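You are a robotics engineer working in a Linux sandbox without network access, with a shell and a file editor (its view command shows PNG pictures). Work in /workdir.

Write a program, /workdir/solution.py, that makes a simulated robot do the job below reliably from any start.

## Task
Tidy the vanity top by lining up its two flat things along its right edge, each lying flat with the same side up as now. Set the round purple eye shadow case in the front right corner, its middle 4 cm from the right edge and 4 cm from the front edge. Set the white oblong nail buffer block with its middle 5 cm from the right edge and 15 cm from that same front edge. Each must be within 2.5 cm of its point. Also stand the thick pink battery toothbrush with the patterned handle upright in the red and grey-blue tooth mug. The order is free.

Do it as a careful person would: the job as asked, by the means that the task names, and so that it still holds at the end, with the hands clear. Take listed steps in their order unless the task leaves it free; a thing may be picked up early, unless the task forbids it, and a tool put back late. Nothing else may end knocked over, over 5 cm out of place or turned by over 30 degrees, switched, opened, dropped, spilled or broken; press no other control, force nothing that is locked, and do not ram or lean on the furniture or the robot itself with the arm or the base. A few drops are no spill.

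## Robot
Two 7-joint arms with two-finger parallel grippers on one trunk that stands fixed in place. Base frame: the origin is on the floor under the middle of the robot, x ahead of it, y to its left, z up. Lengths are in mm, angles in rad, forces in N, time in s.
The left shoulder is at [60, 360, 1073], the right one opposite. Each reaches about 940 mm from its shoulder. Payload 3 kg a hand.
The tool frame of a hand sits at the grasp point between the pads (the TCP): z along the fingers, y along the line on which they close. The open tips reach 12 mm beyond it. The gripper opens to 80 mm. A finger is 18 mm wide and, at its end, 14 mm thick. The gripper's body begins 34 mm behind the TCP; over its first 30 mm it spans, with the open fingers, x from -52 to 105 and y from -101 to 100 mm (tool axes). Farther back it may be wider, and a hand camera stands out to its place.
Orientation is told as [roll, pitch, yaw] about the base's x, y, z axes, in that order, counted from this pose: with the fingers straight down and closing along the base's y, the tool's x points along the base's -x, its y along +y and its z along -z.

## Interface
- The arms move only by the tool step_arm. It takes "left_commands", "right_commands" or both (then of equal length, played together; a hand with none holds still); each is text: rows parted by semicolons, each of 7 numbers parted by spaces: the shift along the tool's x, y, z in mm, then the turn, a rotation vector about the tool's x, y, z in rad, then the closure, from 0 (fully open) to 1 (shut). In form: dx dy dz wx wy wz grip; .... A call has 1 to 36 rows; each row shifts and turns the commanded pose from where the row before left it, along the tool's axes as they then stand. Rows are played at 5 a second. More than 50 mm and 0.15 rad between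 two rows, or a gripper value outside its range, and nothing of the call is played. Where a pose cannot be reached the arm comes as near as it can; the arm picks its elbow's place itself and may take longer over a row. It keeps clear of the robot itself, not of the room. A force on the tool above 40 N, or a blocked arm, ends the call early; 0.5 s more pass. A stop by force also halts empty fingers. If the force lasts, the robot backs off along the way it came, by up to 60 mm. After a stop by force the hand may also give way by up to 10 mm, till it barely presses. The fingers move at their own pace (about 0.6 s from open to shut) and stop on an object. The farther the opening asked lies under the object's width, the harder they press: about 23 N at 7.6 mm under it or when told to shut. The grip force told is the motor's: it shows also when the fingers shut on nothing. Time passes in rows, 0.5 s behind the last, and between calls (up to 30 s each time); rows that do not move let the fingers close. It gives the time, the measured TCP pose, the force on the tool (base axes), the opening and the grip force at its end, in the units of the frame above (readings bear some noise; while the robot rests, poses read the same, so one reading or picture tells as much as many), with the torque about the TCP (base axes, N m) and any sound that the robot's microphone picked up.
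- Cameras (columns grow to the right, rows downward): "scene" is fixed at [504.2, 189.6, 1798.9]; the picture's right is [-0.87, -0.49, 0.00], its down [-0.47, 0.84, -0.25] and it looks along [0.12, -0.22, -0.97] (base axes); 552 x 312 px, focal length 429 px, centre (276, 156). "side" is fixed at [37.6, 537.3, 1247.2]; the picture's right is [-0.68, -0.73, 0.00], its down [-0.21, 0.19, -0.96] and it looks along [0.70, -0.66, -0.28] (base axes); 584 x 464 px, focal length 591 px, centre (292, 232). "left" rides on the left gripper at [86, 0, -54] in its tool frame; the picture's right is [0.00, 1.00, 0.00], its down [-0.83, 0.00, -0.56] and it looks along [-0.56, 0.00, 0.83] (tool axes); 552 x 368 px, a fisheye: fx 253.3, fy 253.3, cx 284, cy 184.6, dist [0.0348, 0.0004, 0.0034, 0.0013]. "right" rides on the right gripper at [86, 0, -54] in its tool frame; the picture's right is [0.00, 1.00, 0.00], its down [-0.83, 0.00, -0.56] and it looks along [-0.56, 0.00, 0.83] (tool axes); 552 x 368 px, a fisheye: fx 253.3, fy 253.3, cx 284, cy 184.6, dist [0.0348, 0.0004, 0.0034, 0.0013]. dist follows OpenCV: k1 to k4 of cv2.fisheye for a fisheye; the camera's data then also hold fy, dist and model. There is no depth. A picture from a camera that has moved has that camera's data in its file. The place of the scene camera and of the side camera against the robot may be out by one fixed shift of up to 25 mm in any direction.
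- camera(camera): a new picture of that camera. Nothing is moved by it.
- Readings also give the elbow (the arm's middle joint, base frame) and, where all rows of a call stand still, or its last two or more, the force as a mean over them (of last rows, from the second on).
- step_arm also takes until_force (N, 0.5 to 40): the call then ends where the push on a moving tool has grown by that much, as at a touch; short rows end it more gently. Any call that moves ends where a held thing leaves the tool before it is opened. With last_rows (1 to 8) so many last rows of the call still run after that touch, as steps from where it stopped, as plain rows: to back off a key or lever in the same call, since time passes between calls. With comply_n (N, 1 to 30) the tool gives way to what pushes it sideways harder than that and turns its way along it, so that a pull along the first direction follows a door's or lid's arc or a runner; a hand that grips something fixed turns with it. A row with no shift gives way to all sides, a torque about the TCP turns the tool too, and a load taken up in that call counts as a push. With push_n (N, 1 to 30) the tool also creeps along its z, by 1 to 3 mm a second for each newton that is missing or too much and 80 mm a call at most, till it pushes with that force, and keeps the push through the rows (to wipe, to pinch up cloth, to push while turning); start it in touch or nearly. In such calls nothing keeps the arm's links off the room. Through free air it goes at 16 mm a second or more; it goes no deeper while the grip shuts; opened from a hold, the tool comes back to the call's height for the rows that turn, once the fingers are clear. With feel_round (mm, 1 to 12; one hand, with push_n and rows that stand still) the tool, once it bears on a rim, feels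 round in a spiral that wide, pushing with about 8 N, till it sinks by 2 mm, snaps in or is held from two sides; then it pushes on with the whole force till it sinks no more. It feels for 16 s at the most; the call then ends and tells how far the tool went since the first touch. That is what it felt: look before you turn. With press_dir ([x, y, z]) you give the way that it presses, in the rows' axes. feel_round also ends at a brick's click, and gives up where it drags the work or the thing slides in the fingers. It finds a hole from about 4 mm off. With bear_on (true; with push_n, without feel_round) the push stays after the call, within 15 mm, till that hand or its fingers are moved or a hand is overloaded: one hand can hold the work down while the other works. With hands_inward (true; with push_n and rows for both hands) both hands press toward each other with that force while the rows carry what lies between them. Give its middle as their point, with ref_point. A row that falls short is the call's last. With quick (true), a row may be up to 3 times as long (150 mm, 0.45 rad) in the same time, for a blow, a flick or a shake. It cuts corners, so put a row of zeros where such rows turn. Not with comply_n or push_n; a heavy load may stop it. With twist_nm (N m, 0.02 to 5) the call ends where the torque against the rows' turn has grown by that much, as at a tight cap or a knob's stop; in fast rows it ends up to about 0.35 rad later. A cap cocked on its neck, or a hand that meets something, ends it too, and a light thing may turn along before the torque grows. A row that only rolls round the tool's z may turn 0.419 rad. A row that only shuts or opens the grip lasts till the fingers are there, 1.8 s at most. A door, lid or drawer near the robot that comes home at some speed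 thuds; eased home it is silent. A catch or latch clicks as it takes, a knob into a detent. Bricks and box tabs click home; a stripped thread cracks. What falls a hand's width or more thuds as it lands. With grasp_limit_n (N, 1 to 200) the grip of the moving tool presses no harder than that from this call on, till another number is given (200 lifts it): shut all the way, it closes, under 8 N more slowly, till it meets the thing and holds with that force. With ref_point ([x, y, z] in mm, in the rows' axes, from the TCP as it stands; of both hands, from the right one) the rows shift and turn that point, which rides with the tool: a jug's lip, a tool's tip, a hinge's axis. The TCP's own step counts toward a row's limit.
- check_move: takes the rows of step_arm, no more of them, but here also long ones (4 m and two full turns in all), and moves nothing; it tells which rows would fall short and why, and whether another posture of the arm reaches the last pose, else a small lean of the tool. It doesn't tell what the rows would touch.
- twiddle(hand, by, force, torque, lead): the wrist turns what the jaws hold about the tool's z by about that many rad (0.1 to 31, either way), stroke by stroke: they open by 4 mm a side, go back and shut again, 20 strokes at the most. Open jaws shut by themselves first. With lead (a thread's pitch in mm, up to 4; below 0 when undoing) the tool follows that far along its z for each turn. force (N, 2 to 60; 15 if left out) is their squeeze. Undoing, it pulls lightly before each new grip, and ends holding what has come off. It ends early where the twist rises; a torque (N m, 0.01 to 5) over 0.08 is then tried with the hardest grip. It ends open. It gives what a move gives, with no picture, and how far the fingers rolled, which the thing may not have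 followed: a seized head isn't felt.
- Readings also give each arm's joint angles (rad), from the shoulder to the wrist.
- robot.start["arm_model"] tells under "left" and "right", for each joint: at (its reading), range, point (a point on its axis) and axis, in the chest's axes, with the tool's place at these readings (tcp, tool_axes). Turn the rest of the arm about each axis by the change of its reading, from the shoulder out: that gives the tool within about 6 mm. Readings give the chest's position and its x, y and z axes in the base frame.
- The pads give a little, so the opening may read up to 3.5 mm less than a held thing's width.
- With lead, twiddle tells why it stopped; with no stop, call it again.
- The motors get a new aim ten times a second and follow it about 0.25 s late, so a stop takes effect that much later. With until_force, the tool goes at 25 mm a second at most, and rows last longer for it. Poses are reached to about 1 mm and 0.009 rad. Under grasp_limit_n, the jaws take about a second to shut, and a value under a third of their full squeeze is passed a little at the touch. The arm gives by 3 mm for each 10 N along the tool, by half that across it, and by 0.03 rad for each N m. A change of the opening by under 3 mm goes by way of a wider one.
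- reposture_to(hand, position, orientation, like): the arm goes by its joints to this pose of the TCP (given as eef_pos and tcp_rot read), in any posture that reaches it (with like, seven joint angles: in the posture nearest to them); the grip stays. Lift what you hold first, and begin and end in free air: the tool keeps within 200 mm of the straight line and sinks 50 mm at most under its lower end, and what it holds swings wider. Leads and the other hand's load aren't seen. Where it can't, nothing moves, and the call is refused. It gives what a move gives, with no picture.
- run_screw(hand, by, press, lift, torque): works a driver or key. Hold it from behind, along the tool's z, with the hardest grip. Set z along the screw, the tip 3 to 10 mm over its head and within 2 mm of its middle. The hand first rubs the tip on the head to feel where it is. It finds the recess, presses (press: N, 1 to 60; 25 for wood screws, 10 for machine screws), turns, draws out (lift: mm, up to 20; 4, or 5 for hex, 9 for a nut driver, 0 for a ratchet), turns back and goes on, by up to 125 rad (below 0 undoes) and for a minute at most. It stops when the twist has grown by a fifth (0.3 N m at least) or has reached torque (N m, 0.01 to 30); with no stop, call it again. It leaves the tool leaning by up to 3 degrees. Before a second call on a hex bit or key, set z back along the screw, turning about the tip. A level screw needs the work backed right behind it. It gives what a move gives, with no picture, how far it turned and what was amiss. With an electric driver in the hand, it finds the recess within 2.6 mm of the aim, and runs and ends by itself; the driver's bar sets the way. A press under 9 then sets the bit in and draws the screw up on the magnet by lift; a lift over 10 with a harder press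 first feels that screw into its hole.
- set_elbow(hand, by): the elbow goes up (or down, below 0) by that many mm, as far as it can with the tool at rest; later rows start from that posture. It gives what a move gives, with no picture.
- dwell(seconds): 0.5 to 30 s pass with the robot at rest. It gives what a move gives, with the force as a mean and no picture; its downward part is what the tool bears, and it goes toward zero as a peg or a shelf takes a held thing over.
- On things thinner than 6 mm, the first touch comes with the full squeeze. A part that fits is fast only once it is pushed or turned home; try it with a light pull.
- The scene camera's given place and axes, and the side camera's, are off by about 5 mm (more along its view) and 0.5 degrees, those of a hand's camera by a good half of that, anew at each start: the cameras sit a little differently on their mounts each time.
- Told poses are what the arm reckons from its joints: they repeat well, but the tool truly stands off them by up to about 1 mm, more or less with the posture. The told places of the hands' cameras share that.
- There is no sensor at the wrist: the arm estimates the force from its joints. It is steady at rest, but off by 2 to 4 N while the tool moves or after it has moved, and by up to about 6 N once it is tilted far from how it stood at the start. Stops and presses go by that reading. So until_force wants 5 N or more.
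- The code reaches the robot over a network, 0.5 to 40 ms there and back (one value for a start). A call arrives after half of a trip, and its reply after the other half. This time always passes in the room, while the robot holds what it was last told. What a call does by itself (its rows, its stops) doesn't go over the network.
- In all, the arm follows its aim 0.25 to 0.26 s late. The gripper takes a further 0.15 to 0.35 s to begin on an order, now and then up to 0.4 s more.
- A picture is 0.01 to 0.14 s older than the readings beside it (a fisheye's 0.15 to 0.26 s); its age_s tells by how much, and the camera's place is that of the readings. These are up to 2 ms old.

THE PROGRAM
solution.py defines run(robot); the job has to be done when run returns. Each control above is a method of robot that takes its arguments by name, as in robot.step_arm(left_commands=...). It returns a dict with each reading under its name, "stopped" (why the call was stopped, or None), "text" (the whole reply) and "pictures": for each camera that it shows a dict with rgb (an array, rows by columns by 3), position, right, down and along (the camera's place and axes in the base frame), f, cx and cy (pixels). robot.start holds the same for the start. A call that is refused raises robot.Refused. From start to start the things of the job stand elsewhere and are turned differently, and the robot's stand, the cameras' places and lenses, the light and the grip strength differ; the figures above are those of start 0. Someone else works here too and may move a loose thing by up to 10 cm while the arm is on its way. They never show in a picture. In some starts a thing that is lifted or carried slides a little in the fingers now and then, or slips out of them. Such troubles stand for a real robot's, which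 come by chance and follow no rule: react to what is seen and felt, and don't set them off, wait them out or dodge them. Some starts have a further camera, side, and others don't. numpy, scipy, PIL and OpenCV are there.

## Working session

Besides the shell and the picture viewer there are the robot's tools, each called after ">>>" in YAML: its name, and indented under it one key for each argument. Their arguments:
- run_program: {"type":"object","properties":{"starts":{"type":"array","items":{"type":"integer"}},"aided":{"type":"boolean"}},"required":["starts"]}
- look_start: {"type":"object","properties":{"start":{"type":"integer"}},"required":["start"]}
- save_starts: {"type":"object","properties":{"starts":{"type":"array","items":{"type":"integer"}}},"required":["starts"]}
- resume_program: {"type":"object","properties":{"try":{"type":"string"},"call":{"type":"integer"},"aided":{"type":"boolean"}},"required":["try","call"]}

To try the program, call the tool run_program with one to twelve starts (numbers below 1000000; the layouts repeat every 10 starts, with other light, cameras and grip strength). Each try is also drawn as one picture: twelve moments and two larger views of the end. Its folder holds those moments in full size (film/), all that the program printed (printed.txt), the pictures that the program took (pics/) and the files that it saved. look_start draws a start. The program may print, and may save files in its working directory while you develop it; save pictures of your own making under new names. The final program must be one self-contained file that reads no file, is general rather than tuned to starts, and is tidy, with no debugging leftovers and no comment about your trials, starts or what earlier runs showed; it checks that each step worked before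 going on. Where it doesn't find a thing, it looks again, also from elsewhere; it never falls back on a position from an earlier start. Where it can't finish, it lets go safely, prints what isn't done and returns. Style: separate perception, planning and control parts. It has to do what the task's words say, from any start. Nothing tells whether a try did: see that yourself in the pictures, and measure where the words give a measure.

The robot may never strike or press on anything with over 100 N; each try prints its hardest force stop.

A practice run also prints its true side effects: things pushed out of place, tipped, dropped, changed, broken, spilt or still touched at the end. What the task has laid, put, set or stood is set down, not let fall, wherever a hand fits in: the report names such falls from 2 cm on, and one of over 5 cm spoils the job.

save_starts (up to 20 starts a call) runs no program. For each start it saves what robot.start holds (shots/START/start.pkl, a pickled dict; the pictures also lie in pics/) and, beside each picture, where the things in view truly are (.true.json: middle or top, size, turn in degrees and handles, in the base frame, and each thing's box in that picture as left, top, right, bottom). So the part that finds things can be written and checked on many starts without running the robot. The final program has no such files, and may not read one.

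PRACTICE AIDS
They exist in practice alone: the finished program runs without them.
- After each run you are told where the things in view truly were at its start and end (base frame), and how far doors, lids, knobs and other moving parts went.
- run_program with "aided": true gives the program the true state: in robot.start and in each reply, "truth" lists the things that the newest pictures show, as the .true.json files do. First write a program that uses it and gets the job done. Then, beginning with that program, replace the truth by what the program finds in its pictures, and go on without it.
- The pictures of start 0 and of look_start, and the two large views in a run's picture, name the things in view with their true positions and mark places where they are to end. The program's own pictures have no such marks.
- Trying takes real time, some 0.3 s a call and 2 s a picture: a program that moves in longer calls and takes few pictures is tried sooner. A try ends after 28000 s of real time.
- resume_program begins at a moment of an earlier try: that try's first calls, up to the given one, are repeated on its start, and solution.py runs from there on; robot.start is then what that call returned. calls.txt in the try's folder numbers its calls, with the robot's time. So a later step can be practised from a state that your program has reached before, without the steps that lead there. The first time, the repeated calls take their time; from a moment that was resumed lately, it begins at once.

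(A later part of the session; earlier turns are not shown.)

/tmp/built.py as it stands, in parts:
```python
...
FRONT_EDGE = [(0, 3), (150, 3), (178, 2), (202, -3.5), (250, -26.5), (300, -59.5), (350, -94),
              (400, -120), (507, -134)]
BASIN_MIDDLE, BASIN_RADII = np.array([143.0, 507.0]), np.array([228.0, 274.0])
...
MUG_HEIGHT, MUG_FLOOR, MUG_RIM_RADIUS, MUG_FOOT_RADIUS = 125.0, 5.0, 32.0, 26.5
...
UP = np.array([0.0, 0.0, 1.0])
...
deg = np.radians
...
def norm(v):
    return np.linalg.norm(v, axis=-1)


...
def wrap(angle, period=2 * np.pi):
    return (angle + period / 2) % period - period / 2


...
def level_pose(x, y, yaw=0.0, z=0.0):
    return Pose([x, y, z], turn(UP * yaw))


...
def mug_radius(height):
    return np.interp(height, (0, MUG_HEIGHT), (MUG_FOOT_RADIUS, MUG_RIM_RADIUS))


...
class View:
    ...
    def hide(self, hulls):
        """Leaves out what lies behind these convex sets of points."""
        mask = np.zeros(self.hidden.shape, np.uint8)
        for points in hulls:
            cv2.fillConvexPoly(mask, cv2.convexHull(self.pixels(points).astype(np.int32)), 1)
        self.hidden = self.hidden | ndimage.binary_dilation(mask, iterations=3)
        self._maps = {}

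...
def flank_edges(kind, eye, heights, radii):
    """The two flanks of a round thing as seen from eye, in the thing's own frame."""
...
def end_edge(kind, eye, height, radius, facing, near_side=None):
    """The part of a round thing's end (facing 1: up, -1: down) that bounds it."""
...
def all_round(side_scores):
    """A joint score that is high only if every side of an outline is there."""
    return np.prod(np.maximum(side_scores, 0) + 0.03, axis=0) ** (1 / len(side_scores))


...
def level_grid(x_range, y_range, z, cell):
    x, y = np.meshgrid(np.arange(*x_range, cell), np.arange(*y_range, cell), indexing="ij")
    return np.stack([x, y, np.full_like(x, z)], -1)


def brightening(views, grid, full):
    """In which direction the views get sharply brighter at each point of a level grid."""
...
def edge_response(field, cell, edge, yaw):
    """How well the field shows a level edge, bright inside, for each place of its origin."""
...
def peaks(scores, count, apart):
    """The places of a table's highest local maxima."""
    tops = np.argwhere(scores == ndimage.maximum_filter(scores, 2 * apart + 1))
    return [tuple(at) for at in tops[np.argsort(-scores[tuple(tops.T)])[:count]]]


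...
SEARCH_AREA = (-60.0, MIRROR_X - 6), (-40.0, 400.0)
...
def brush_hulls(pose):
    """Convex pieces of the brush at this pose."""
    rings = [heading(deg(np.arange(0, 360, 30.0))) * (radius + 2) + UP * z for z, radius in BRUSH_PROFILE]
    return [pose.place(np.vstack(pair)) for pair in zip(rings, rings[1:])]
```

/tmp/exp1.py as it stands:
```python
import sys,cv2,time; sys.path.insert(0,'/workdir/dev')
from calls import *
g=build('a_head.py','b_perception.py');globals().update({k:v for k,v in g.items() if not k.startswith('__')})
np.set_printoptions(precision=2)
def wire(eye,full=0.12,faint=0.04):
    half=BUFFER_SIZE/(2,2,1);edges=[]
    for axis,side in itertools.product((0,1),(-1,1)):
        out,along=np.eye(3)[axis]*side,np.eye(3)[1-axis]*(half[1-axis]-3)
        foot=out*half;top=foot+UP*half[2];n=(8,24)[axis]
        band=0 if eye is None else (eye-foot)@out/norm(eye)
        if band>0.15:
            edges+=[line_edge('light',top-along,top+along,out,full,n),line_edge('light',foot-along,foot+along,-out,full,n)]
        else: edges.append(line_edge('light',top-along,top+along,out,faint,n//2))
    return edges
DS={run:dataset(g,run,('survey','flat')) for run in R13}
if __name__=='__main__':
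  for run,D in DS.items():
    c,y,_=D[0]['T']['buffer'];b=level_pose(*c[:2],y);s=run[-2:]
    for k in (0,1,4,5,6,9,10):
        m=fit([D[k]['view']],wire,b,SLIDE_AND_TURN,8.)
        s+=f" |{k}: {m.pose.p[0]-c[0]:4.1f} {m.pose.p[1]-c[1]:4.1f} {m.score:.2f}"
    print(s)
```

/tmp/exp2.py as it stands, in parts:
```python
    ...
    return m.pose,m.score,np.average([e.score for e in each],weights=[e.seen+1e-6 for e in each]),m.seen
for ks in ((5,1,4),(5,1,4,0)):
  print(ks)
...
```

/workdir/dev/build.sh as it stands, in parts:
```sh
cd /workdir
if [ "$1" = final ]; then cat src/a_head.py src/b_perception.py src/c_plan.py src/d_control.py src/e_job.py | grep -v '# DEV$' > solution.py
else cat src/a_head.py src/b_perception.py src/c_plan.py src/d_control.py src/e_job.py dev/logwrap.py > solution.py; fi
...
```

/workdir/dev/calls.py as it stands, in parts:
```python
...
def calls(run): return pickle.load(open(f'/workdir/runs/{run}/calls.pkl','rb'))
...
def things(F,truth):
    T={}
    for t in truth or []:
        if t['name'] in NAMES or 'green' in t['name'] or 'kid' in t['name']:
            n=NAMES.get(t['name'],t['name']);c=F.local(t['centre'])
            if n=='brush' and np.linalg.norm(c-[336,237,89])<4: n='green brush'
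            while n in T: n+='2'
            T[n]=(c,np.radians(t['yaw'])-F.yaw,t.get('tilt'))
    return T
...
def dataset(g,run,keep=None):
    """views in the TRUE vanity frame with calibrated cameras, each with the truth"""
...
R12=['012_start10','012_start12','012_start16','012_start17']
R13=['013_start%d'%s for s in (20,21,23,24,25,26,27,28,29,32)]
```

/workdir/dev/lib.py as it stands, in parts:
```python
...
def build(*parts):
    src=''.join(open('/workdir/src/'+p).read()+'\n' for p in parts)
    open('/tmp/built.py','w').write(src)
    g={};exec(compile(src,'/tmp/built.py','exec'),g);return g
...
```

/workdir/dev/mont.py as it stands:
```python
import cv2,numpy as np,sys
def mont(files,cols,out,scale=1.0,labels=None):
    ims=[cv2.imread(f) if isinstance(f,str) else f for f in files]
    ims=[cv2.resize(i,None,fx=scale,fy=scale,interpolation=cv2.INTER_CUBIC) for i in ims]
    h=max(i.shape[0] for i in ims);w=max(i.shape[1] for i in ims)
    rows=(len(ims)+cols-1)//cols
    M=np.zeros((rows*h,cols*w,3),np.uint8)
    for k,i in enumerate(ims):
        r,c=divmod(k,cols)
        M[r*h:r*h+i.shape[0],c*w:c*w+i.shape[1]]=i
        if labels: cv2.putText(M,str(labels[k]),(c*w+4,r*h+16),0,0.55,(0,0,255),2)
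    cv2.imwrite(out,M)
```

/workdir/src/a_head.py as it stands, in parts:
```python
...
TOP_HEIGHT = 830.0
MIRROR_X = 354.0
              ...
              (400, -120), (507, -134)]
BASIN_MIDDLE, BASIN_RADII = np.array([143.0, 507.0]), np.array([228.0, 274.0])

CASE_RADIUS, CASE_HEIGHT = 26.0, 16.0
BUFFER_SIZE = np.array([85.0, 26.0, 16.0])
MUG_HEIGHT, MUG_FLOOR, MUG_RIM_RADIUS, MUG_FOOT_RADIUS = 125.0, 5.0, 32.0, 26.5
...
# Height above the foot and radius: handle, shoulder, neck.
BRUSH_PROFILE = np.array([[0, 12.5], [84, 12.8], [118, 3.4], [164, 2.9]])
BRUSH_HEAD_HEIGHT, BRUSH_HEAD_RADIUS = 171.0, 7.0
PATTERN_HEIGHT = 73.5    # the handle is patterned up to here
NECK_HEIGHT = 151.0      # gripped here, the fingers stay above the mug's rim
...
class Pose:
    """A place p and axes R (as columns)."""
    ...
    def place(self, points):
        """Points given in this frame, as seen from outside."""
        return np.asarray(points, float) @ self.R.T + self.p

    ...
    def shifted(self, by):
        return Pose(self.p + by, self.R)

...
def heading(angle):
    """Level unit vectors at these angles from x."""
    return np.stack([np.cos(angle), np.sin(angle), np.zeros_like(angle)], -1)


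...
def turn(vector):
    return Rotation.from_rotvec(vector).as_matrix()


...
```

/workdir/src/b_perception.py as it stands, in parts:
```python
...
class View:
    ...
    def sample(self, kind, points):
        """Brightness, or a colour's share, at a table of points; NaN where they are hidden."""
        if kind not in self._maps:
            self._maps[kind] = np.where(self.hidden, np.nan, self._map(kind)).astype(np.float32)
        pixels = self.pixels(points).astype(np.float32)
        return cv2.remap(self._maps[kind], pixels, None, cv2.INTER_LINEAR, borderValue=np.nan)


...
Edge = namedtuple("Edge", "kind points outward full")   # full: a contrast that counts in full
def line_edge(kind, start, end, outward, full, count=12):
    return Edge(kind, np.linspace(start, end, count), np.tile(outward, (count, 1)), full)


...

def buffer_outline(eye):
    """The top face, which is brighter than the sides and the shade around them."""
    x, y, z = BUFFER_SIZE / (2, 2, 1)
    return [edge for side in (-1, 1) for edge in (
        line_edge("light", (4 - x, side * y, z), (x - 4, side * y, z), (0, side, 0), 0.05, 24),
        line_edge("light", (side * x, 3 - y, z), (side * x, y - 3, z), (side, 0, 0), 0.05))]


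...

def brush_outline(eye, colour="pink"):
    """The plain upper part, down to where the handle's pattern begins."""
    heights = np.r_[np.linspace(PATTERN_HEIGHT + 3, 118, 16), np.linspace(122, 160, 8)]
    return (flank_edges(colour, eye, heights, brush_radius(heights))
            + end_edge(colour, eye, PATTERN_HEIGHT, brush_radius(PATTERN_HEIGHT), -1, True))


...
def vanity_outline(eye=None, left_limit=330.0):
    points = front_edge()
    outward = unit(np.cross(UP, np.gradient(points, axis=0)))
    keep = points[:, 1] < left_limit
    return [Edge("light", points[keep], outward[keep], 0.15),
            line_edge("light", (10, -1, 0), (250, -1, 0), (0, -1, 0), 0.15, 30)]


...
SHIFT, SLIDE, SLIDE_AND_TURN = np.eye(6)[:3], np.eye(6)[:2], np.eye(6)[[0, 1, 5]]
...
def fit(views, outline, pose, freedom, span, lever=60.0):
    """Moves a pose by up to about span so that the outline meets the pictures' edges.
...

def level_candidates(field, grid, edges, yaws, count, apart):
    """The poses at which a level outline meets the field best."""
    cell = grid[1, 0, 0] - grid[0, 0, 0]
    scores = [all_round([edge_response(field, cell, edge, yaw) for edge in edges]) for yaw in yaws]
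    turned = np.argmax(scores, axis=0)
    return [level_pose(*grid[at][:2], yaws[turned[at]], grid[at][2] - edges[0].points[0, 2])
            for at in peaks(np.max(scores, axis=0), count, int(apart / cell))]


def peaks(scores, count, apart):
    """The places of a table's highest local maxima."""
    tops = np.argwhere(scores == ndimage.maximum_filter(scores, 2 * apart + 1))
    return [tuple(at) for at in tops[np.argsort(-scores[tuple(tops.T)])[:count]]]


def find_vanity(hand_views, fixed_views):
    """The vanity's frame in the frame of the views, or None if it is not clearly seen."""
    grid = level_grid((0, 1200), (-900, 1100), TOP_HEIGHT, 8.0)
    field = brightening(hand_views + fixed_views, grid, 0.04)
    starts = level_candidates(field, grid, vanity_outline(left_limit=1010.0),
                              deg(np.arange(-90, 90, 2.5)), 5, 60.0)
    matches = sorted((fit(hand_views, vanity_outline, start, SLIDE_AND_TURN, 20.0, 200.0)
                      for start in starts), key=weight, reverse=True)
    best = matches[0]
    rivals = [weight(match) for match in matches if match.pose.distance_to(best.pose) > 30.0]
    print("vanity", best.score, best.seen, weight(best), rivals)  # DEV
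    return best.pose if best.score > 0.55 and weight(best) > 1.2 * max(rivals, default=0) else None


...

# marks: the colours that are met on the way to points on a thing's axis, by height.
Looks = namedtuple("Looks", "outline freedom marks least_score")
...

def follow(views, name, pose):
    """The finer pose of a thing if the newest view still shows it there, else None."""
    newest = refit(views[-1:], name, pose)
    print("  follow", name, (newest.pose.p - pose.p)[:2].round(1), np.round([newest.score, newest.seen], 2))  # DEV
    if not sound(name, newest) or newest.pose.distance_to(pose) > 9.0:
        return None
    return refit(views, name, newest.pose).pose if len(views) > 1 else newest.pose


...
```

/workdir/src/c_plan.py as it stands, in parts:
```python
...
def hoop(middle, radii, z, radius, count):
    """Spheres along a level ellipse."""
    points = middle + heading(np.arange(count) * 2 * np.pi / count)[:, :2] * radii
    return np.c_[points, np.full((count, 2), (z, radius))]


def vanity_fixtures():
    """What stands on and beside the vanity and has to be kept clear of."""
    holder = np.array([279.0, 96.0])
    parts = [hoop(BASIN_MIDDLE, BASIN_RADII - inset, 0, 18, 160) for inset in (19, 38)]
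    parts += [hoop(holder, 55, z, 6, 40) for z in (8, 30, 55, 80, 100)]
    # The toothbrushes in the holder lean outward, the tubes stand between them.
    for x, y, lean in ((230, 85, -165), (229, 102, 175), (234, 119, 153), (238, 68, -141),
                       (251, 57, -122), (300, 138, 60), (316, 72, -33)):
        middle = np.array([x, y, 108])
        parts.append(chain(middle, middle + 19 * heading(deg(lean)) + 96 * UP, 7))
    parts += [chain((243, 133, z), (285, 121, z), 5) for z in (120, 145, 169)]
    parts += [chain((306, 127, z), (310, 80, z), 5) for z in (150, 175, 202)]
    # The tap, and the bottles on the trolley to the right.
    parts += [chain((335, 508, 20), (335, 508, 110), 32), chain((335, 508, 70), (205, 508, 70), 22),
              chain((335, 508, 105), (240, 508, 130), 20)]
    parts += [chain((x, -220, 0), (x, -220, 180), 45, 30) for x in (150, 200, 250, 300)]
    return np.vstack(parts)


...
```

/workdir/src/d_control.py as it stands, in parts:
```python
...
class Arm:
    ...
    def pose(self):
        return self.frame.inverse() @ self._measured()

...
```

```bash
cd /workdir; cat > /tmp/exp3.py <<'E'
exec(open('/tmp/exp2.py').read().split("for ks in")[0])
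def on_top2(P):
    x,y=P[...,0],P[...,1]
    return (norm((P[...,:2]-BASIN_MIDDLE)/(BASIN_RADII+8))>1)&(norm(P[...,:2]-[279,96])>68)&(y>6)&(x>6+np.interp(y,*np.array(FRONT_EDGE).T))
def cands(views,mode,full):
    grid=level_grid(*SEARCH_AREA,16.,1.5);f=brightening(views,grid,full);f0=-brightening(views,grid-UP*16,full)
    yaws=deg(np.arange(0,180,4.));E=wire(None);S=[]
    for yaw in yaws:
        r=np.array([edge_response(f,1.5,e,yaw) for e in E])
        if mode=='prod': s=all_round(r)
        elif mode=='soft': s=np.prod(np.maximum(r,0)+.2,0)
        elif mode=='sum': s=r.sum(0)
        else:
            r0=np.array([edge_response(f0,1.5,e,yaw) for e in E])
            s=(r+np.clip(r0,0,np.maximum(r,0))).sum(0)
        S.append(s)
    t=np.argmax(S,0);s=np.max(S,0)*on_top2(grid)
    return [(level_pose(*grid[at][:2],yaws[t[at]]),s[at]) for at in peaks(s,30,6)]
for mode,full in (('prod',.02),('soft',.02),('sum',.02),('both',.02),('both',.04),('both',.01)):
  out=[]
  for run,D in DS.items():
    c,y,_=D[0]['T']['buffer'];views=[D[k]['view'] for k in (5,1,4)]
    C=cands(views,mode,full);ok=[i for i,(p,s) in enumerate(C) if norm((p.p-c)[:2])<7 and abs(wrap(p.yaw-y,np.pi))<.2]
    riv=max(s for p,s in C if norm((p.p-c)[:2])>25)
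    out.append(f"{ok[0]}:{C[ok[0]][1]/riv:.2f}" if ok else '-')
  print(mode,full,*out)
E
python /tmp/exp3.py
```

```text
prod 0.02 0:1.96 0:1.74 0:1.07 0:1.67 0:1.74 0:1.40 0:1.14 0:1.32 2:0.89 0:1.88
soft 0.02 0:5.34 0:4.48 0:1.07 0:2.93 0:3.39 0:2.40 0:1.62 0:1.31 2:0.78 0:5.87
sum 0.02 0:1.64 0:1.62 1:0.96 0:1.44 0:1.37 0:1.30 0:1.30 0:1.00 1:0.93 0:1.81
both 0.02 0:1.74 0:1.59 0:1.32 0:1.54 0:1.35 0:1.41 0:1.34 0:1.39 0:1.22 0:1.66
both 0.04 0:1.74 0:1.60 0:1.32 0:1.53 0:1.39 0:1.42 0:1.37 0:1.36 0:1.22 0:1.65
both 0.01 0:1.73 0:1.60 0:1.31 0:1.57 0:1.31 0:1.38 0:1.32 0:1.39 0:1.21 0:1.67
```

```bash
cd /workdir; cat > /tmp/exp4.py <<'E'
import sys,cv2,time; sys.path.insert(0,'/workdir/dev')
from calls import *
g=build('a_head.py','b_perception.py');globals().update({k:v for k,v in g.items() if not k.startswith('__')})
S=[]
for run in R12:
    D=dataset(g,run,('lookout','neck'))
    seq=[D[i:i+4] for i in range(len(D)-3) if [l['tag'] for l in D[i:i+4]]==['lookout','lookout','neck','neck']]
    S+=seq[:2]
def test(name):
    R=[]
    for q in S:
        b=Pose([*q[0]['T'][name][0][:2],0]);V=[l['view'] for l in q]
        ms=[g['refit'](v,name,b.shifted([1,1,0])) for v in ([V[0]],[V[1]],[V[2]],[V[3]],V[:2],V)]
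        R.append([np.r_[(m.pose.p-b.p)[:2],m.score*10] for m in ms])
    R=np.array(R);return R
R=test('brush')
for r in R: print(*r)
P0=g['BRUSH_PROFILE'].copy()
for dr,dz,ph in ((0,0,73.5),(-.2,0,73.5),(-.4,0,73.5),(-.2,0,74.5),(-.2,1,74.5),(0,0,75),(-.2,-1,73.5)):
    g['BRUSH_PROFILE'][:]=P0+[[0,dr],[dz,dr],[dz,0],[0,0]];g['PATTERN_HEIGHT']=ph
    print(dr,dz,ph,*test('brush').mean(0))
R=test('mug')
for r in R: print(*r)
E
python /tmp/exp4.py
```

```text
[0.4 0.2 8.8] [ 1.  -1.7  8.9] [ 2.6 -0.2  8.7] [ 4.  -0.2  8.4] [-1.  -0.7  8.8] [ 1.2 -0.2  8.1]
[2.2 0.2 8.8] [ 1.3 -0.7  8.9] [2.1 0.4 8.8] [ 4.3 -0.1  8.4] [ 0.8 -0.4  8.8] [1.9 0.1 8.5]
[3.  1.  8.9] [ 2.1 -1.3  8.9] [ 4.4 -0.2  8.6] [4.  0.1 8.4] [ 0.4 -0.4  8.8] [ 2.6 -0.1  8.3]
[1.  1.6 8.9] [-3.1  0.8  9. ] [1.5 1.  8.7] [3.5 0.8 8.7] [-1.8  0.4  8.9] [0.5 1.  8.2]
[1.9 1.5 8.9] [ 5.8 -1.5  8.9] [4.  0.8 8.5] [5.7 1.2 8.4] [1.2 0.5 8.6] [2.9 1.  8.1]
[3.3 2.2 8.8] [ 3.8 -0.1  9. ] [3.7 1.2 8.8] [4.1 1.  8.7] [1.3 1.2 8.7] [2.6 1.3 8.6]
[3.2 0.5 8.9] [ 2.4 -1.2  8.9] [ 1.9 -0.6  8.6] [ 4.8 -0.2  7.9] [ 1.2 -0.6  8.9] [ 1.6 -0.4  8.5]
[ 1.5 -0.2  8.8] [ 1.9 -2.1  8.9] [ 1.5 -1.   8.6] [ 2.1 -1.   8.7] [-0.1 -1.2  8.8] [ 0.7 -1.   8.6]
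0 0 73.5 [2.1 0.9 8.8] [ 1.9 -1.   9. ] [2.7 0.2 8.7] [4.  0.2 8.4] [ 0.2 -0.2  8.8] [1.7 0.2 8.4]
-0.2 0 73.5 [1.7 0.7 8.9] [ 1.6 -0.9  8.9] [2.5 0.2 8.6] [3.6 0.3 8.5] [ 0.2 -0.2  8.8] [1.6 0.2 8.4]
-0.4 0 73.5 [1.4 0.7 8.9] [ 1.4 -0.8  8.9] [2.3 0.3 8.5] [2.9 0.4 8.6] [ 0.1 -0.2  8.8] [1.4 0.3 8.4]
-0.2 0 74.5 [0.3 0.2 8.8] [-0.2 -0.1  8.9] [1.1 0.5 8.5] [1.9 0.6 8.5] [-0.3 -0.   8.8] [0.5 0.4 8.4]
-0.2 1 74.5 [0.  0.1 8.9] [-0.5  0.   9. ] [0.9 0.6 8.8] [2.  0.6 8.4] [-0.3 -0.   8.9] [0.5 0.4 8.5]
0 0 75 [-0.2 -0.   8.8] [-0.8  0.1  8.9] [0.5 0.6 8.5] [1.5 0.7 8.3] [-0.5 -0.   8.8] [0.2 0.5 8.4]
-0.2 -1 73.5 [2.  0.8 8.8] [ 2.1 -1.1  8.8] [2.8 0.2 8.3] [3.5 0.3 8.5] [ 0.2 -0.2  8.7] [1.6 0.2 8.2]
[3.5 1.2 6.5] [ 1.9 -3.5  8.7] [ 2.9 -2.3  7.7] [ 4.4 -6.3  5.5] [-0.6 -0.6  7.1] [ 0.7 -0.9  6.5]
[6.8 1.9 6.7] [ 2.2 -2.6  8.9] [ 1.8 -1.2  7.9] [ 4.9 -6.8  5.8] [ 0.5 -0.6  7.2] [ 0.8 -0.6  6.7]
[6.9 1.6 6.3] [ 3.2 -3.7  8.8] [ 4.4 -2.9  6.8] [ 3.7 -4.5  4.8] [ 1.2 -1.   6.6] [ 1.3 -1.   6. ]
[4.4 2.6 6.2] [ 0.7 -1.8  8.9] [ 1.8 -0.6  7.8] [ 4.6 -5.2  5. ] [-0.6  0.1  6.8] [0.5 0.1 6.4]
[7.1 2.6 6.1] [ 6.6 -4.3  8.6] [ 6.  -2.3  6.8] [ 6.  -4.6  4.4] [2.4 0.1 6.3] [ 4.3 -1.7  5.8]
[9.  4.3 6.3] [ 6.  -3.5  8.8] [ 6.6 -2.8  7.2] [ 6.9 -8.7  4.2] [2.9 0.1 6.5] [ 2.9 -0.4  5.9]
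[6.5 1.5 6.4] [ 3.7 -3.2  8.8] [ 1.6 -1.5  8.1] [ 3.7 -4.3  6.3] [ 1.6 -0.7  7. ] [ 1.2 -1.   6.9]
[4.8 1.  6.3] [ 2.7 -4.2  8.8] [ 0.7 -2.   8. ] [ 2.6 -5.2  7. ] [ 0.2 -1.2  6.9] [ 0.1 -1.5  6.9]
```

```bash
cd /workdir; cat > /tmp/exp5.py <<'E'
exec(open('/tmp/exp4.py').read().split("R=test('brush')")[0])
LD=[]
for run in R12: LD+=[l for l in dataset(g,run,('load',)) if l['hand'].p[2]>250][:2]
for l in LD:
    c=l['T']['brush'][0];l['view'].hide(brush_hulls(Pose(c-UP*89)))
for fz,inr,inb,top in ((1,0,0,125),(3.5,0,0,125),(3.5,.7,0,125),(3.5,.7,.5,125),(3.5,1.2,.5,125),(5,.7,0,125),(3.5,.7,0,124)):
    def mo(eye):
        def flanks(kind, low, high,i):
            heights = np.linspace(low, high, 12)
            return flank_edges(kind, eye, heights, mug_radius(heights)-i)
        return (flanks("red", 8, 48,inr) + flanks("grey-blue", 82, 122,inb)+ end_edge("red", eye, fz, MUG_FOOT_RADIUS-inr, -1)+ end_edge("grey-blue", eye, top, MUG_RIM_RADIUS-inb, 1))
    g['LOOKS']['mug']=g['LOOKS']['mug']._replace(outline=mo)
    L=[]
    for l in LD:
        b=Pose([*l['T']['mug'][0][:2],0]);m=g['refit']([l['view']],'mug',b);L.append(np.r_[(m.pose.p-b.p)[:2],m.score*10,m.seen*10])
    print(fz,inr,inb,top,*test('mug').mean(0),'load',np.mean(L,0),np.std(L,0))
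E
python /tmp/exp5.py
```

```text
1 0 0 125 [6.1 2.1 6.4] [ 3.4 -3.4  8.8] [ 3.2 -1.9  7.5] [ 4.6 -5.7  5.4] [ 1.  -0.5  6.8] [ 1.5 -0.9  6.4] load [ 2.6 -2.3  8.9  2.8] [2.  0.8 0.1 0.1]
3.5 0 0 125 [4.6 1.8 6.2] [ 1.6 -2.   8.8] [ 3.2 -2.   7.5] [ 4.6 -5.7  5.3] [ 0.3 -0.2  7.1] [ 0.9 -0.5  6.5] load [ 2.6 -2.3  8.9  2.8] [2.  0.8 0.1 0.1]
3.5 0.7 0 125 [4.  2.  6.5] [ 0.8 -1.4  8.7] [ 2.7 -1.6  7.5] [ 3.  -3.7  5.6] [-0.1 -0.1  7.2] [ 0.6 -0.4  6.6] load [ 2.6 -2.3  8.9  2.8] [2.  0.8 0.1 0.1]
3.5 0.7 0.5 125 [3.8 1.8 6.4] [ 0.6 -1.2  8.6] [ 2.1 -1.1  6.7] [ 2.6 -3.5  5.3] [-0.3  0.1  7.1] [ 0.1 -0.   6.4] load [ 2.7 -3.2  8.9  2.8] [1.9 0.9 0.1 0.1]
3.5 1.2 0.5 125 [3.5 1.9 6.6] [ 0.  -0.8  8.5] [ 1.6 -0.8  6.7] [ 1.5 -2.3  5.4] [-0.5  0.2  7.1] [-0.1  0.1  6.5] load [ 2.7 -3.2  8.9  2.8] [1.9 0.9 0.1 0.1]
5 0.7 0 125 [3.7 1.8 6.3] [-0.4 -0.5  8.6] [ 2.6 -1.6  7.5] [ 3.  -3.7  5.6] [-0.4  0.   7.2] [ 0.4 -0.3  6.6] load [ 2.6 -2.3  8.9  2.8] [2.  0.8 0.1 0.1]
3.5 0.7 0 124 [5.4 2.  6.3] [ 1.4 -1.9  8.3] [ 3.5 -2.2  6.4] [ 2.8 -3.6  4.8] [ 0.2 -0.1  6.7] [ 0.5 -0.4  6. ] load [ 4.  -3.3  8.9  2.8] [2.  0.9 0.1 0.1]
```

```bash
cd /workdir; python - <<'E'
import sys; sys.path.insert(0,'/workdir/dev')
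from calls import *
for run in R13:
    L=calls(run);s=run[-2:]
    for c in L:
        if c[0]=='step_arm' and 'views_from' in c[3]:
            side='left' if 'left_commands' in c[1] else 'right';j=c[2][side+'_joint angles']
            s+=f" |{j[0]:4.1f} {j[1]:4.1f} {j[2]:4.1f} {j[4]:4.1f}"
    print(side[0],s)
E
```

```text
l 20 | 0.2  0.0  0.4 -0.0 | 0.3  0.4  0.4 -0.2 | 0.0  0.2  0.4 -0.1 | 0.0  0.1  0.4 -0.2 | 0.1 -0.2  0.4  0.1 | 0.1 -0.0  0.6  0.0 | 0.3  0.3  0.6 -0.2 | 0.2  0.6  0.6 -0.2 | 0.1  0.2  0.5 -0.1
r 21 | 0.2 -0.1  0.5  0.1 | 0.1 -0.0  0.4  0.0 | 0.3  0.3  0.4 -0.2 | 0.5  0.4  0.3 -0.6 | 0.4  0.2  0.5 -0.1 | 0.3 -0.2  0.4  0.1 | 0.3 -0.3  0.2  0.1 | 0.3  0.2  0.2  0.0 | 0.4  0.1  0.3 -0.1
r 23 | 0.1 -0.1  0.5  0.1 | 0.1 -0.0  0.4  0.0 | 0.3  0.3  0.5 -0.2 | 0.5  0.4  0.3 -0.6 | 0.4  0.2  0.5 -0.1 | 0.3 -0.2  0.4  0.1 | 0.3 -0.3  0.2  0.1 | 0.3  0.2  0.2  0.0 | 0.4  0.1  0.3 -0.1
r 24 | 0.1 -0.1  0.4  0.0 | 0.1  0.0  0.3 -0.0 | 0.3  0.3  0.3 -0.1 | 0.4  0.4  0.2 -0.6 | 0.4  0.2  0.4 -0.1 | 0.3 -0.1  0.3  0.0 | 0.2 -0.3  0.1  0.0 | 0.3  0.3  0.1  0.0 | 0.3  0.2  0.2 -0.0
r 25 | 0.3 -0.4  0.5  0.2 | 0.2 -0.3  0.4  0.1 | 0.3  0.1  0.6 -0.1 | 0.4  0.2  0.5 -0.6 | 0.4  0.0  0.6 -0.0 | 0.5 -0.4  0.5  0.2 | 0.5 -0.6  0.2  0.1 | 0.3 -0.1  0.2  0.1 | 0.5 -0.1  0.3  0.0
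l 26 | 0.2 -0.2  0.5  0.1 | 0.3  0.2  0.6 -0.2 | 0.1 -0.1  0.5  0.1 | 0.0 -0.2  0.4  0.0 | 0.2 -0.5  0.4  0.2 | 0.2 -0.3  0.7  0.2 | 0.2  0.2  0.8 -0.1 |-0.0  0.3  0.8 -0.1 |-0.1 -0.0  0.8  0.0
l 27 |-0.4 -0.8  0.1  0.1 |-0.4 -0.4  0.3  0.1 |-0.5 -0.6 -0.1 -0.1 |-0.6 -0.7 -0.2 -0.0 |-0.6 -1.1 -0.1 -0.1 |-0.4 -1.0  0.3  0.2 |-0.5 -0.6  0.6  0.4 |-0.7 -0.3  0.3  0.1 |-0.7 -0.6  0.3  0.3
r 28 | 0.3  0.2  0.3 -0.1 | 0.2  0.2  0.3 -0.1 | 0.4  0.6  0.2 -0.1 | 0.6  0.6  0.1 -0.5 | 0.6  0.4  0.2 -0.1 | 0.4  0.1  0.2 -0.0 | 0.3 -0.1  0.1  0.0 | 0.3  0.6  0.1  0.0 | 0.4  0.4  0.2 -0.1
r 29 | 0.2 -0.1  0.5  0.1 | 0.1 -0.0  0.4  0.0 | 0.3  0.3  0.4 -0.2 | 0.5  0.4  0.3 -0.6 | 0.5  0.2  0.5 -0.1 | 0.4 -0.2  0.4  0.1 | 0.3 -0.3  0.2  0.1 | 0.3  0.2  0.2  0.0 | 0.4  0.1  0.3 -0.1
l 32 | 0.2 -0.1  0.5  0.0 | 0.3  0.3  0.5 -0.2 | 0.0  0.1  0.5 -0.0 |-0.0 -0.1  0.4 -0.1 | 0.1 -0.3  0.4  0.2 | 0.1 -0.2  0.6  0.1 | 0.2  0.3  0.8 -0.2 | 0.1  0.5  0.7 -0.2 |-0.0  0.1  0.7 -0.1
```

```bash
cd /workdir; python - <<'E'
s=open('src/a_head.py').read()
s=s.replace("[[0, 12.5], [84, 12.8], [118, 3.4], [164, 2.9]]","[[0, 12.4], [85, 12.6], [119, 3.4], [164, 2.9]]").replace("PATTERN_HEIGHT = 73.5 ","PATTERN_HEIGHT = 75.0 ")
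s=s.replace("BASIN_MIDDLE, BASIN_RADII = np.array([143.0, 507.0]), np.array([228.0, 274.0])\n","BASIN_MIDDLE, BASIN_RADII = np.array([143.0, 507.0]), np.array([228.0, 274.0])\nHOLDER_MIDDLE, HOLDER_RADIUS = np.array([279.0, 96.0]), 55.0\n")
open('src/a_head.py','w').write(s)
s=open('src/c_plan.py').read()
s=s.replace("    holder = np.array([279.0, 96.0])\n","").replace("hoop(holder, 55, z, 6, 40)","hoop(HOLDER_MIDDLE, HOLDER_RADIUS, z, 6, 40)")
open('src/c_plan.py','w').write(s)
s=open('src/b_perception.py').read()
def sub(a,b,new):
    global s
    i=s.index(a);j=s.index(b,i);s=s[:i]+new+s[j:]
sub("def buffer_outline(eye):","def brush_outline",'''def buffer_top():
    """The edges of the top face, which is a little brighter than the shade around it."""
    x, y, z = BUFFER_SIZE / (2, 2, 1)
    return [edge for side in (-1, 1) for edge in (
        line_edge("light", (3 - x, side * y, z), (x - 3, side * y, z), (0, side, 0), 0.04, 24),
        line_edge("light", (side * x, 3 - y, z), (side * x, y - 3, z), (side, 0, 0), 0.04, 8))]


def buffer_outline(eye):
    """White on white, the buffer shows best by the darker sides that face the eye."""
    edges = []
    for kind, points, outward, faint in buffer_top():
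        if (eye - points[0]) @ outward[0] > 0.15 * norm(eye):
            edges += [Edge(kind, points, outward, 0.12), Edge(kind, points * (1, 1, 0), -outward, 0.12)]
        else:
            edges.append(Edge(kind, points[::2], outward[::2], faint))
    return edges


def mug_outline(eye):
    def flanks(kind, low, high, inset):
        heights = np.linspace(low, high, 12)
        return flank_edges(kind, eye, heights, mug_radius(heights) - inset)

    return (flanks("red", 8, 48, 0.8) + flanks("grey-blue", 82, 122, 0.0)
            + end_edge("red", eye, MUG_FLOOR, MUG_FOOT_RADIUS - 0.8, -1)
            + end_edge("grey-blue", eye, MUG_HEIGHT + 1, MUG_RIM_RADIUS, 1))


''')
sub("def level_candidates(","def peaks(",'''def level_candidates(grid, rate, yaws, count, apart):
    """The poses on a level grid that rate(yaw), a table of scores, likes best."""
    scores = [rate(yaw) for yaw in yaws]
    turned = np.argmax(scores, axis=0)
    return [Pose(grid[at], turn(UP * yaws[turned[at]])) for at in peaks(np.max(scores, axis=0), count, apart)]


''')
sub("    grid = level_grid((0, 1200)","    matches = sorted",'''    cell, edges = 8.0, vanity_outline(left_limit=1010.0)
    grid = level_grid((0, 1200), (-900, 1100), TOP_HEIGHT, cell)
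    field = brightening(hand_views + fixed_views, grid, 0.04)

    def rate(yaw):
        return all_round([edge_response(field, cell, edge, yaw) for edge in edges])

    starts = level_candidates(grid, rate, deg(np.arange(-90, 90, 2.5)), 5, 7)
''')
sub("# marks: the colours","def follow(",'''def on_free_top(points, margin):
    """Whether these points lie that far inside the top, off the basin and the holder."""
    front = np.interp(points[..., 1], *np.transpose(FRONT_EDGE))
    return ((np.minimum(points[..., 0] - front, points[..., 1]) > margin)
            & (norm((points[..., :2] - BASIN_MIDDLE) / (BASIN_RADII + margin)) > 1)
            & (norm(points[..., :2] - HOLDER_MIDDLE) > HOLDER_RADIUS + margin))


def search_grid(cell):
    return level_grid((-60.0, MIRROR_X - 6), (0.0, 400.0), 0.0, cell)


def buffer_candidates(views):
    """Poses at which the buffer's top edges show; one counts twice if its foot shows too."""
    cell = 1.5
    grid = search_grid(cell)
    free = on_free_top(grid, 6.0)
    tops, feet = (brightening(views, grid + UP * z, 0.02) for z in (BUFFER_SIZE[2], 0.0))

    def rate(yaw):
        top, foot = (np.array([edge_response(field, cell, edge, yaw) for edge in buffer_top()])
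                     for field in (tops, -feet))
        return free * np.sum(top + np.clip(foot, 0, np.maximum(top, 0)), axis=0)

    return level_candidates(grid, rate, deg(np.arange(0, 180, 4.0)), 6, 6)


def coloured(*marks):
    """A search for a round thing by the colours that it shows at these heights."""
    def candidates(views):
        grid = search_grid(3.0)
        shares = [np.nan_to_num(view.sample(kind, grid + UP * z), nan=0.2) for kind, z in marks
                  for view in views]
        scores = ndimage.gaussian_filter(all_round(shares), 2.5) * on_free_top(grid, 0.0)
        return [Pose(grid[at]) for at in peaks(scores, 3, 4)]

    return candidates


Looks = namedtuple("Looks", "outline freedom candidates least_score")
LOOKS = {
    "buffer": Looks(buffer_outline, SLIDE_AND_TURN, buffer_candidates, 0.5),
    "case": Looks(case_outline, SLIDE, coloured(("purple", 12)), 0.4),
    "mug": Looks(mug_outline, SLIDE,
                 coloured(("red", 10), ("red", 25), ("grey-blue", 90), ("grey-blue", 115)), 0.45),
    "brush": Looks(brush_outline, SLIDE,
                   coloured(("pale pink", 30), ("pink", 80), ("pink", 95), ("pink", 110)), 0.5),
    "green brush": Looks(lambda eye: brush_outline(eye, "green"), SLIDE,
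                         coloured(("green", 80), ("green", 95), ("green", 110)), 0.5),
}


def refit(views, name, pose, span=10.0):
    return fit(views, LOOKS[name].outline, pose, LOOKS[name].freedom, span)


def sound(name, match):
    return match.score > LOOKS[name].least_score and match.seen > 0.2


def find(views, name):
    """The pose of a thing anywhere on the top, or None."""
    best = max((refit(views, name, start, 20.0) for start in LOOKS[name].candidates(views)), key=weight)
    print("  find", name, best.pose.p[:2].round(1), np.round([best.score, best.seen], 2))  # DEV
    return best.pose if sound(name, best) else None


''')
open('src/b_perception.py','w').write(s)
E
cat > /tmp/exp6.py <<'E'
import sys,cv2,time; sys.path.insert(0,'/workdir/dev')
from calls import *
g=build('a_head.py','b_perception.py');globals().update({k:v for k,v in g.items() if not k.startswith('__')})
def rep(views,name,c):
    C=LOOKS[name].candidates(views);M=[refit(views,name,p,20.) for p in C];b=max(M,key=weight)
    riv=max([m.score for m in M if norm((m.pose.p-c)[:2])>30],default=0)
    return f"{name} c{min(norm((p.p-c)[:2]) for p in C):3.0f} e{(b.pose.p-c)[:2]} {b.score:.2f}/{riv:.2f}"
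for run in R12:
    D=dataset(g,run,('lookout',))
    for i in range(0,min(len(D)-1,10),2):
        T=D[i+1]['T'];V=[l['view'] for l in D[i:i+2]]
        print(run[-2:],*[rep(V,n,T.get('brush2',T[n])[0] if n=='green brush' else T[n][0]) for n in('mug','brush','green brush')])
for run in R13:
    D=dataset(g,run,('survey',));V=[D[k]['view'] for k in(5,1,4)]
    m=fit(V,vanity_outline,Pose([2,-2,0]),SLIDE_AND_TURN,16.,200.)
    print(run[-2:],*[rep(V,n,D[0]['T'][n][0]) for n in('buffer','case')],'frame',m.pose.p[:2],np.degrees(m.pose.yaw).round(2),m.pose.place([300,150,0])[:2]-[300,150],round(m.score,2))
E
python /tmp/exp6.py
```

```text
10 mug c  7 e[-2.2  0. ] 0.76/0.10 brush c  4 e[-1.7 -0.6] 0.88/0.00 green brush c  3 e[-2.1 -0.5] 0.89/0.00
10 mug c 10 e[-0.9  0.2] 0.76/0.05 brush c  1 e[-0.1 -0.2] 0.88/0.00 green brush c  0 e[-0.3 -0.5] 0.90/0.00
10 mug c 10 e[-0.8  0.2] 0.76/0.06 brush c  1 e[0.2 0.2] 0.87/0.00 green brush c  0 e[ 0.  -0.5] 0.90/0.00
10 mug c 14 e[-1.3  0.3] 0.68/0.08 brush c  1 e[-0.8 -0.4] 0.88/0.00 green brush c  6 e[  67.8 -135.9] 0.34/0.34
12 mug c 13 e[-0.8 -0.1] 0.73/0.08 brush c  1 e[-0.4 -0.3] 0.89/0.00 green brush c  0 e[-0.3 -0.5] 0.89/0.00
12 mug c 10 e[-2.7  0.7] 0.73/0.07 brush c  5 e[-2.8  0.6] 0.88/0.00 green brush c  3 e[-2.1  0.5] 0.90/0.00
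12 mug c 28 e[ 12.7 -15. ] 0.30/0.08 brush c  4 e[-2.6  0.4] 0.89/0.00 green brush c  2 e[-1.1  1.2] 0.87/0.34
12 mug c 28 e[ 13. -15.] 0.30/0.06 brush c  1 e[-1.6  1. ] 0.89/0.00 green brush c  2 e[-0.4  1.3] 0.88/0.33
12 mug c 28 e[ 12.8 -15. ] 0.32/0.06 brush c  1 e[-1.8  0.7] 0.89/0.00 green brush c  2 e[-0.6  1.2] 0.87/0.34
16 mug c 13 e[0.7 0.5] 0.73/0.05 brush c  1 e[0.4 0.6] 0.89/0.00 green brush c  0 e[0.6 0.6] 0.87/0.00
16 mug c 13 e[1.  0.8] 0.74/0.06 brush c  1 e[0.6 1.2] 0.89/0.00 green brush c  0 e[1.1 1.1] 0.89/0.00
16 mug c 28 e[ 8.3 -2.9] 0.48/0.04 brush c  2 e[2.8 1. ] 0.88/0.00 green brush c  6 e[3.3 0.8] 0.85/0.00
16 mug c 25 e[ 5.3 -0.4] 0.67/0.05 brush c  5 e[3.4 0.7] 0.88/0.00 green brush c  6 e[3.7 0.5] 0.86/0.00
16 mug c 25 e[ 5.3 -0.3] 0.69/0.05 brush c  5 e[3.6 0.5] 0.89/0.00 green brush c  6 e[4.1 0.6] 0.88/0.00
17 mug c 13 e[-0.1  0. ] 0.76/0.07 brush c  1 e[ 0.3 -0.4] 0.89/0.00 green brush c  0 e[-0.2  0. ] 0.89/0.00
17 mug c 13 e[-1.6 -0.3] 0.75/0.06 brush c  1 e[-0.7 -1.1] 0.89/0.00 green brush c  3 e[-1.8 -0.4] 0.87/0.00
17 mug c 11 e[-0.4 -0.5] 0.76/0.04 brush c  2 e[-0.  -0.9] 0.89/0.00 green brush c  0 e[-0.8 -0.7] 0.88/0.00
17 mug c 13 e[-0.9 -0.6] 0.76/0.03 brush c  2 e[ 0.1 -1.1] 0.89/0.00 green brush c  0 e[-0.4 -1.1] 0.89/0.00
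17 mug c 11 e[-0.4 -0.8] 0.76/0.04 brush c  3 e[ 0.3 -1.4] 0.88/0.00 green brush c  0 e[-0.4 -1.2] 0.89/0.00
20 buffer c  2 e[-1.2 -0.4] 0.85/0.35 case c  2 e[-0.8  0.3] 0.80/0.11 frame [-0.1  1.2] 0.29 [-0.9  2.7] 0.91
21 buffer c  2 e[ 0.7 -1.9] 0.81/0.39 case c  3 e[ 2.2 -1.1] 0.81/0.10 frame [ 0.2 -2.3] -0.21 [ 0.8 -3.4] 0.89
23 buffer c  0 e[-0.4 -1.1] 0.72/0.33 case c  1 e[0.6 0.7] 0.80/0.07 frame [ 1.1 -0.1] 0.43 [-0.   2.1] 0.92
24 buffer c  3 e[-1.6 -1.9] 0.80/0.37 case c  4 e[-0.7 -2. ] 0.84/0.16 frame [-0.6 -0.4] 0.14 [-1.   0.4] 0.92
25 buffer c  2 e[ 0.5 -1.8] 0.74/0.37 case c  3 e[ 1.6 -1. ] 0.80/0.17 frame [-0.2  0.4] -0.0 [-0.2  0.4] 0.91
26 buffer c  4 e[-2.4 -0.7] 0.75/0.36 case c  4 e[-2.6 -0.2] 0.79/0.15 frame [-1.6 -0.1] 0.25 [-2.3  1.2] 0.91
27 buffer c  2 e[-0.8 -3.6] 0.72/0.49 case c 13 e[-1.9 -2. ] 0.81/0.09 frame [-0.4 -2.1] 0.29 [-1.1 -0.6] 0.92
28 buffer c  2 e[-0.7 -1. ] 0.75/0.33 case c  2 e[ 0.  -1.5] 0.84/0.14 frame [ 0.2 -1.7] 0.39 [-0.8  0.3] 0.91
29 buffer c  2 e[ 0.  -1.2] 0.63/0.32 case c  6 e[ 1.3 -2.8] 0.80/0.15 frame [-2.6  0.3] -0.5 [-1.3 -2.4] 0.86
32 buffer c  2 e[-2.1 -0.9] 0.79/0.39 case c  4 e[-0.3  0.1] 0.85/0.15 frame [-2.5 -0.6] -0.11 [-2.2 -1.2] 0.92
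```

```bash
cd /workdir; python - <<'E'
s=open('src/b_perception.py').read()
def sub(a,b,new):
    global s
    i=s.index(a);j=s.index(b,i);s=s[:i]+new+s[j:]
sub("def coloured(","def refit(",'''def coloured(radius, *marks):
    """A search for a round thing by the colours that fill this radius at these heights."""
    def candidates(views):
        grid = search_grid(3.0)
        shares = [np.nan_to_num(view.sample(kind, grid + spoke + UP * z), nan=0.2) for view in views
                  for kind, z in marks for spoke in radius * heading(deg([0, 90, 180, 270]))]
        scores = ndimage.gaussian_filter(all_round(shares), 1.5) * on_free_top(grid, 0.0)
        return [Pose(grid[at]) for at in peaks(scores, 3, 4)]

    return candidates


Looks = namedtuple("Looks", "outline freedom candidates least_score")
LOOKS = {
    "buffer": Looks(buffer_outline, SLIDE_AND_TURN, buffer_candidates, 0.5),
    "case": Looks(case_outline, SLIDE, coloured(22, ("purple", 12)), 0.4),
    "mug": Looks(mug_outline, SLIDE, coloured(24, ("red", 12), ("red", 25), ("grey-blue", 118)), 0.45),
    "brush": Looks(brush_outline, SLIDE, coloured(7, ("pink", 80), ("pink", 92)), 0.5),
    "green brush": Looks(lambda eye: brush_outline(eye, "green"), SLIDE,
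                         coloured(7, ("green", 80), ("green", 92)), 0.5),
}


''')
open('src/b_perception.py','w').write(s)
E
python /tmp/exp6.py | cut -c1-170
cat > /tmp/exp7.py <<'E'
import sys,cv2,time; sys.path.insert(0,'/workdir/dev')
from calls import *
g=build('a_head.py','b_perception.py');globals().update({k:v for k,v in g.items() if not k.startswith('__')})
for run in R12:
    D=dataset(g,run,('lookout','neck'))
    for q in [D[i:i+4] for i in range(len(D)-3) if [l['tag'] for l in D[i:i+4]]==['lookout','lookout','neck','neck']]:
        b=Pose([*q[0]['T']['brush'][0][:2],0]);V=[l['view'] for l in q]
        print(run[-2:],*[(refit(v,'brush',b.shifted([1,1,0])).pose.p-b.p)[:2] for v in (V[:2],V[2:3],V[3:],V[2:],V)])
E
python /tmp/exp7.py
```

```text
10 mug c  1 e[-2.3  0.1] 0.76/0.07 brush c  1 e[-1.6 -0.6] 0.88/0.00 green brush c  3 e[-2.1 -0.5] 0.89/0.00
10 mug c  1 e[-0.9  0.2] 0.76/0.05 brush c  1 e[-0.1 -0.2] 0.88/0.00 green brush c  0 e[-0.3 -0.5] 0.90/0.00
10 mug c  1 e[-0.7  0.1] 0.76/0.06 brush c  3 e[0.4 0.3] 0.87/0.00 green brush c  0 e[ 0.  -0.5] 0.90/0.00
10 mug c 11 e[-1.2  0.3] 0.68/0.06 brush c  1 e[-0.8 -0.4] 0.88/0.00 green brush c  3 e[  68.3 -136.3] 0.34/0.34
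12 mug c  4 e[-0.7 -0.1] 0.73/0.07 brush c  1 e[-0.4 -0.3] 0.89/0.00 green brush c  0 e[-0.3 -0.5] 0.89/0.00
12 mug c  1 e[-2.6  0.5] 0.73/0.05 brush c  2 e[-2.8  0.6] 0.88/0.00 green brush c  3 e[-2.1  0.5] 0.90/0.00
12 mug c 25 e[ 12.6 -14.8] 0.30/0.06 brush c  1 e[-2.6  0.4] 0.89/0.00 green brush c  2 e[-1.1  1.2] 0.87/0.34
12 mug c 25 e[ 12.9 -15. ] 0.30/0.06 brush c  1 e[-1.6  1. ] 0.89/0.00 green brush c  2 e[-0.4  1.3] 0.88/0.33
12 mug c 25 e[ 13.2 -14.8] 0.32/0.06 brush c  1 e[-1.8  0.7] 0.89/0.00 green brush c  2 e[-0.6  1.2] 0.87/0.34
16 mug c  4 e[0.7 0.5] 0.73/0.05 brush c  1 e[0.4 0.6] 0.89/0.00 green brush c  0 e[0.6 0.6] 0.87/0.00
16 mug c  4 e[1.  0.8] 0.74/0.09 brush c  1 e[0.6 1.2] 0.89/0.00 green brush c  0 e[1.1 1.1] 0.89/0.00
16 mug c  7 e[3.6 0.2] 0.68/0.06 brush c  2 e[2.8 1. ] 0.88/0.00 green brush c  3 e[3.3 0.8] 0.85/0.00
16 mug c  4 e[ 3.8 -0.4] 0.71/0.06 brush c  5 e[3.4 0.7] 0.88/0.00 green brush c  3 e[3.8 0.5] 0.86/0.00
16 mug c  4 e[ 3.7 -0.2] 0.71/0.05 brush c  5 e[3.6 0.5] 0.89/0.00 green brush c  3 e[4.2 0.6] 0.88/0.00
17 mug c  1 e[-0.  -0.1] 0.76/0.11 brush c  1 e[ 0.3 -0.4] 0.89/0.00 green brush c  0 e[-0.2  0. ] 0.89/0.00
17 mug c  1 e[-1.8 -0.3] 0.75/0.07 brush c  1 e[-0.7 -1.1] 0.89/0.00 green brush c  3 e[-1.8 -0.4] 0.87/0.00
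17 mug c  1 e[-0.5 -0.4] 0.76/0.06 brush c  2 e[-0.  -0.9] 0.89/0.00 green brush c  3 e[-0.9 -0.6] 0.88/0.00
17 mug c  1 e[-0.8 -0.6] 0.76/0.06 brush c  2 e[ 0.1 -1.1] 0.89/0.00 green brush c  0 e[-0.4 -1.1] 0.89/0.00
17 mug c  1 e[-0.5 -0.7] 0.76/0.06 brush c  2 e[ 0.6 -1.4] 0.88/0.00 green brush c  0 e[-0.4 -1.2] 0.89/0.00
20 buffer c  2 e[-1.2 -0.4] 0.85/0.35 case c  2 e[-0.8  0.3] 0.80/0.16 frame [-0.1  1.2] 0.29 [-0.9  2.7] 0.91
21 buffer c  2 e[ 0.7 -1.9] 0.81/0.39 case c  3 e[ 2.2 -1.1] 0.81/0.11 frame [ 0.2 -2.3] -0.21 [ 0.8 -3.4] 0.89
23 buffer c  0 e[-0.4 -1.1] 0.72/0.33 case c  3 e[0.8 0.8] 0.80/0.16 frame [ 1.1 -0.1] 0.43 [-0.   2.1] 0.92
24 buffer c  3 e[-1.6 -1.9] 0.80/0.37 case c  4 e[-0.7 -1.9] 0.84/0.16 frame [-0.6 -0.4] 0.14 [-1.   0.4] 0.92
25 buffer c  2 e[ 0.5 -1.8] 0.74/0.37 case c  2 e[ 1.8 -0.9] 0.80/0.17 frame [-0.2  0.4] -0.0 [-0.2  0.4] 0.91
26 buffer c  4 e[-2.4 -0.7] 0.75/0.36 case c  4 e[-2.6 -0.2] 0.79/0.15 frame [-1.6 -0.1] 0.25 [-2.3  1.2] 0.91
27 buffer c  2 e[-0.8 -3.6] 0.72/0.49 case c  6 e[-1.9 -2.1] 0.81/0.00 frame [-0.4 -2.1] 0.29 [-1.1 -0.6] 0.92
28 buffer c  2 e[-0.7 -1. ] 0.75/0.33 case c  4 e[ 0.1 -1.5] 0.84/0.14 frame [ 0.2 -1.7] 0.39 [-0.8  0.3] 0.91
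29 buffer c  2 e[ 0.  -1.2] 0.63/0.32 case c  2 e[ 1.2 -2.6] 0.80/0.15 frame [-2.6  0.3] -0.5 [-1.3 -2.4] 0.86
32 buffer c  2 e[-2.1 -0.9] 0.79/0.39 case c  3 e[-0.3  0.2] 0.85/0.15 frame [-2.5 -0.6] -0.11 [-2.2 -1.2] 0.92
10 [-1.8 -0.6] [0.1 0.2] [1.3 0.4] [0.5 0.4] [-0.9  0.2]
10 [-0.1 -0.2] [-0.6  0.8] [1.5 0.5] [0.1 0.8] [0.2 0.5]
10 [0.2 0.4] [-0.2  1.3] [0.7 1.5] [-0.2  1.3] [0.2 1. ]
10 [-0.7 -0.2] [-0.2  0.4] [0.7 0.4] [0.1 0.4] [-0.1  0.2]
12 [-0.4 -0.2] [1.  0.4] [0.8 0.7] [1.3 0.4] [0.4 0.4]
12 [-2.9  0.5] [-1.2  1.5] [0.7 1.3] [-0.4  1.5] [-1.3  1.3]
16 [0.4 0.7] [1.5 1.3] [3.  1.6] [2.2 1.3] [0.8 1.3]
16 [0.7 1.2] [1.2 1.9] [1.3 1.8] [1.2 1.9] [1.3 1.6]
16 [3.3 0.7] [3.3 1.6] [5.2 1.3] [4.  1.5] [3.8 1.3]
16 [3.5 0.5] [2.2 0.7] [1.3 1.9] [1.6 1.3] [2.9 0.8]
17 [ 0.4 -0.4] [-1.   0.1] [1.8 0.4] [-0.6  0.1] [ 0.1 -0.1]
17 [-0.7 -1. ] [-0.7 -0.6] [-0.9 -0.6] [-0.7 -0.6] [-0.7 -0.7]
```

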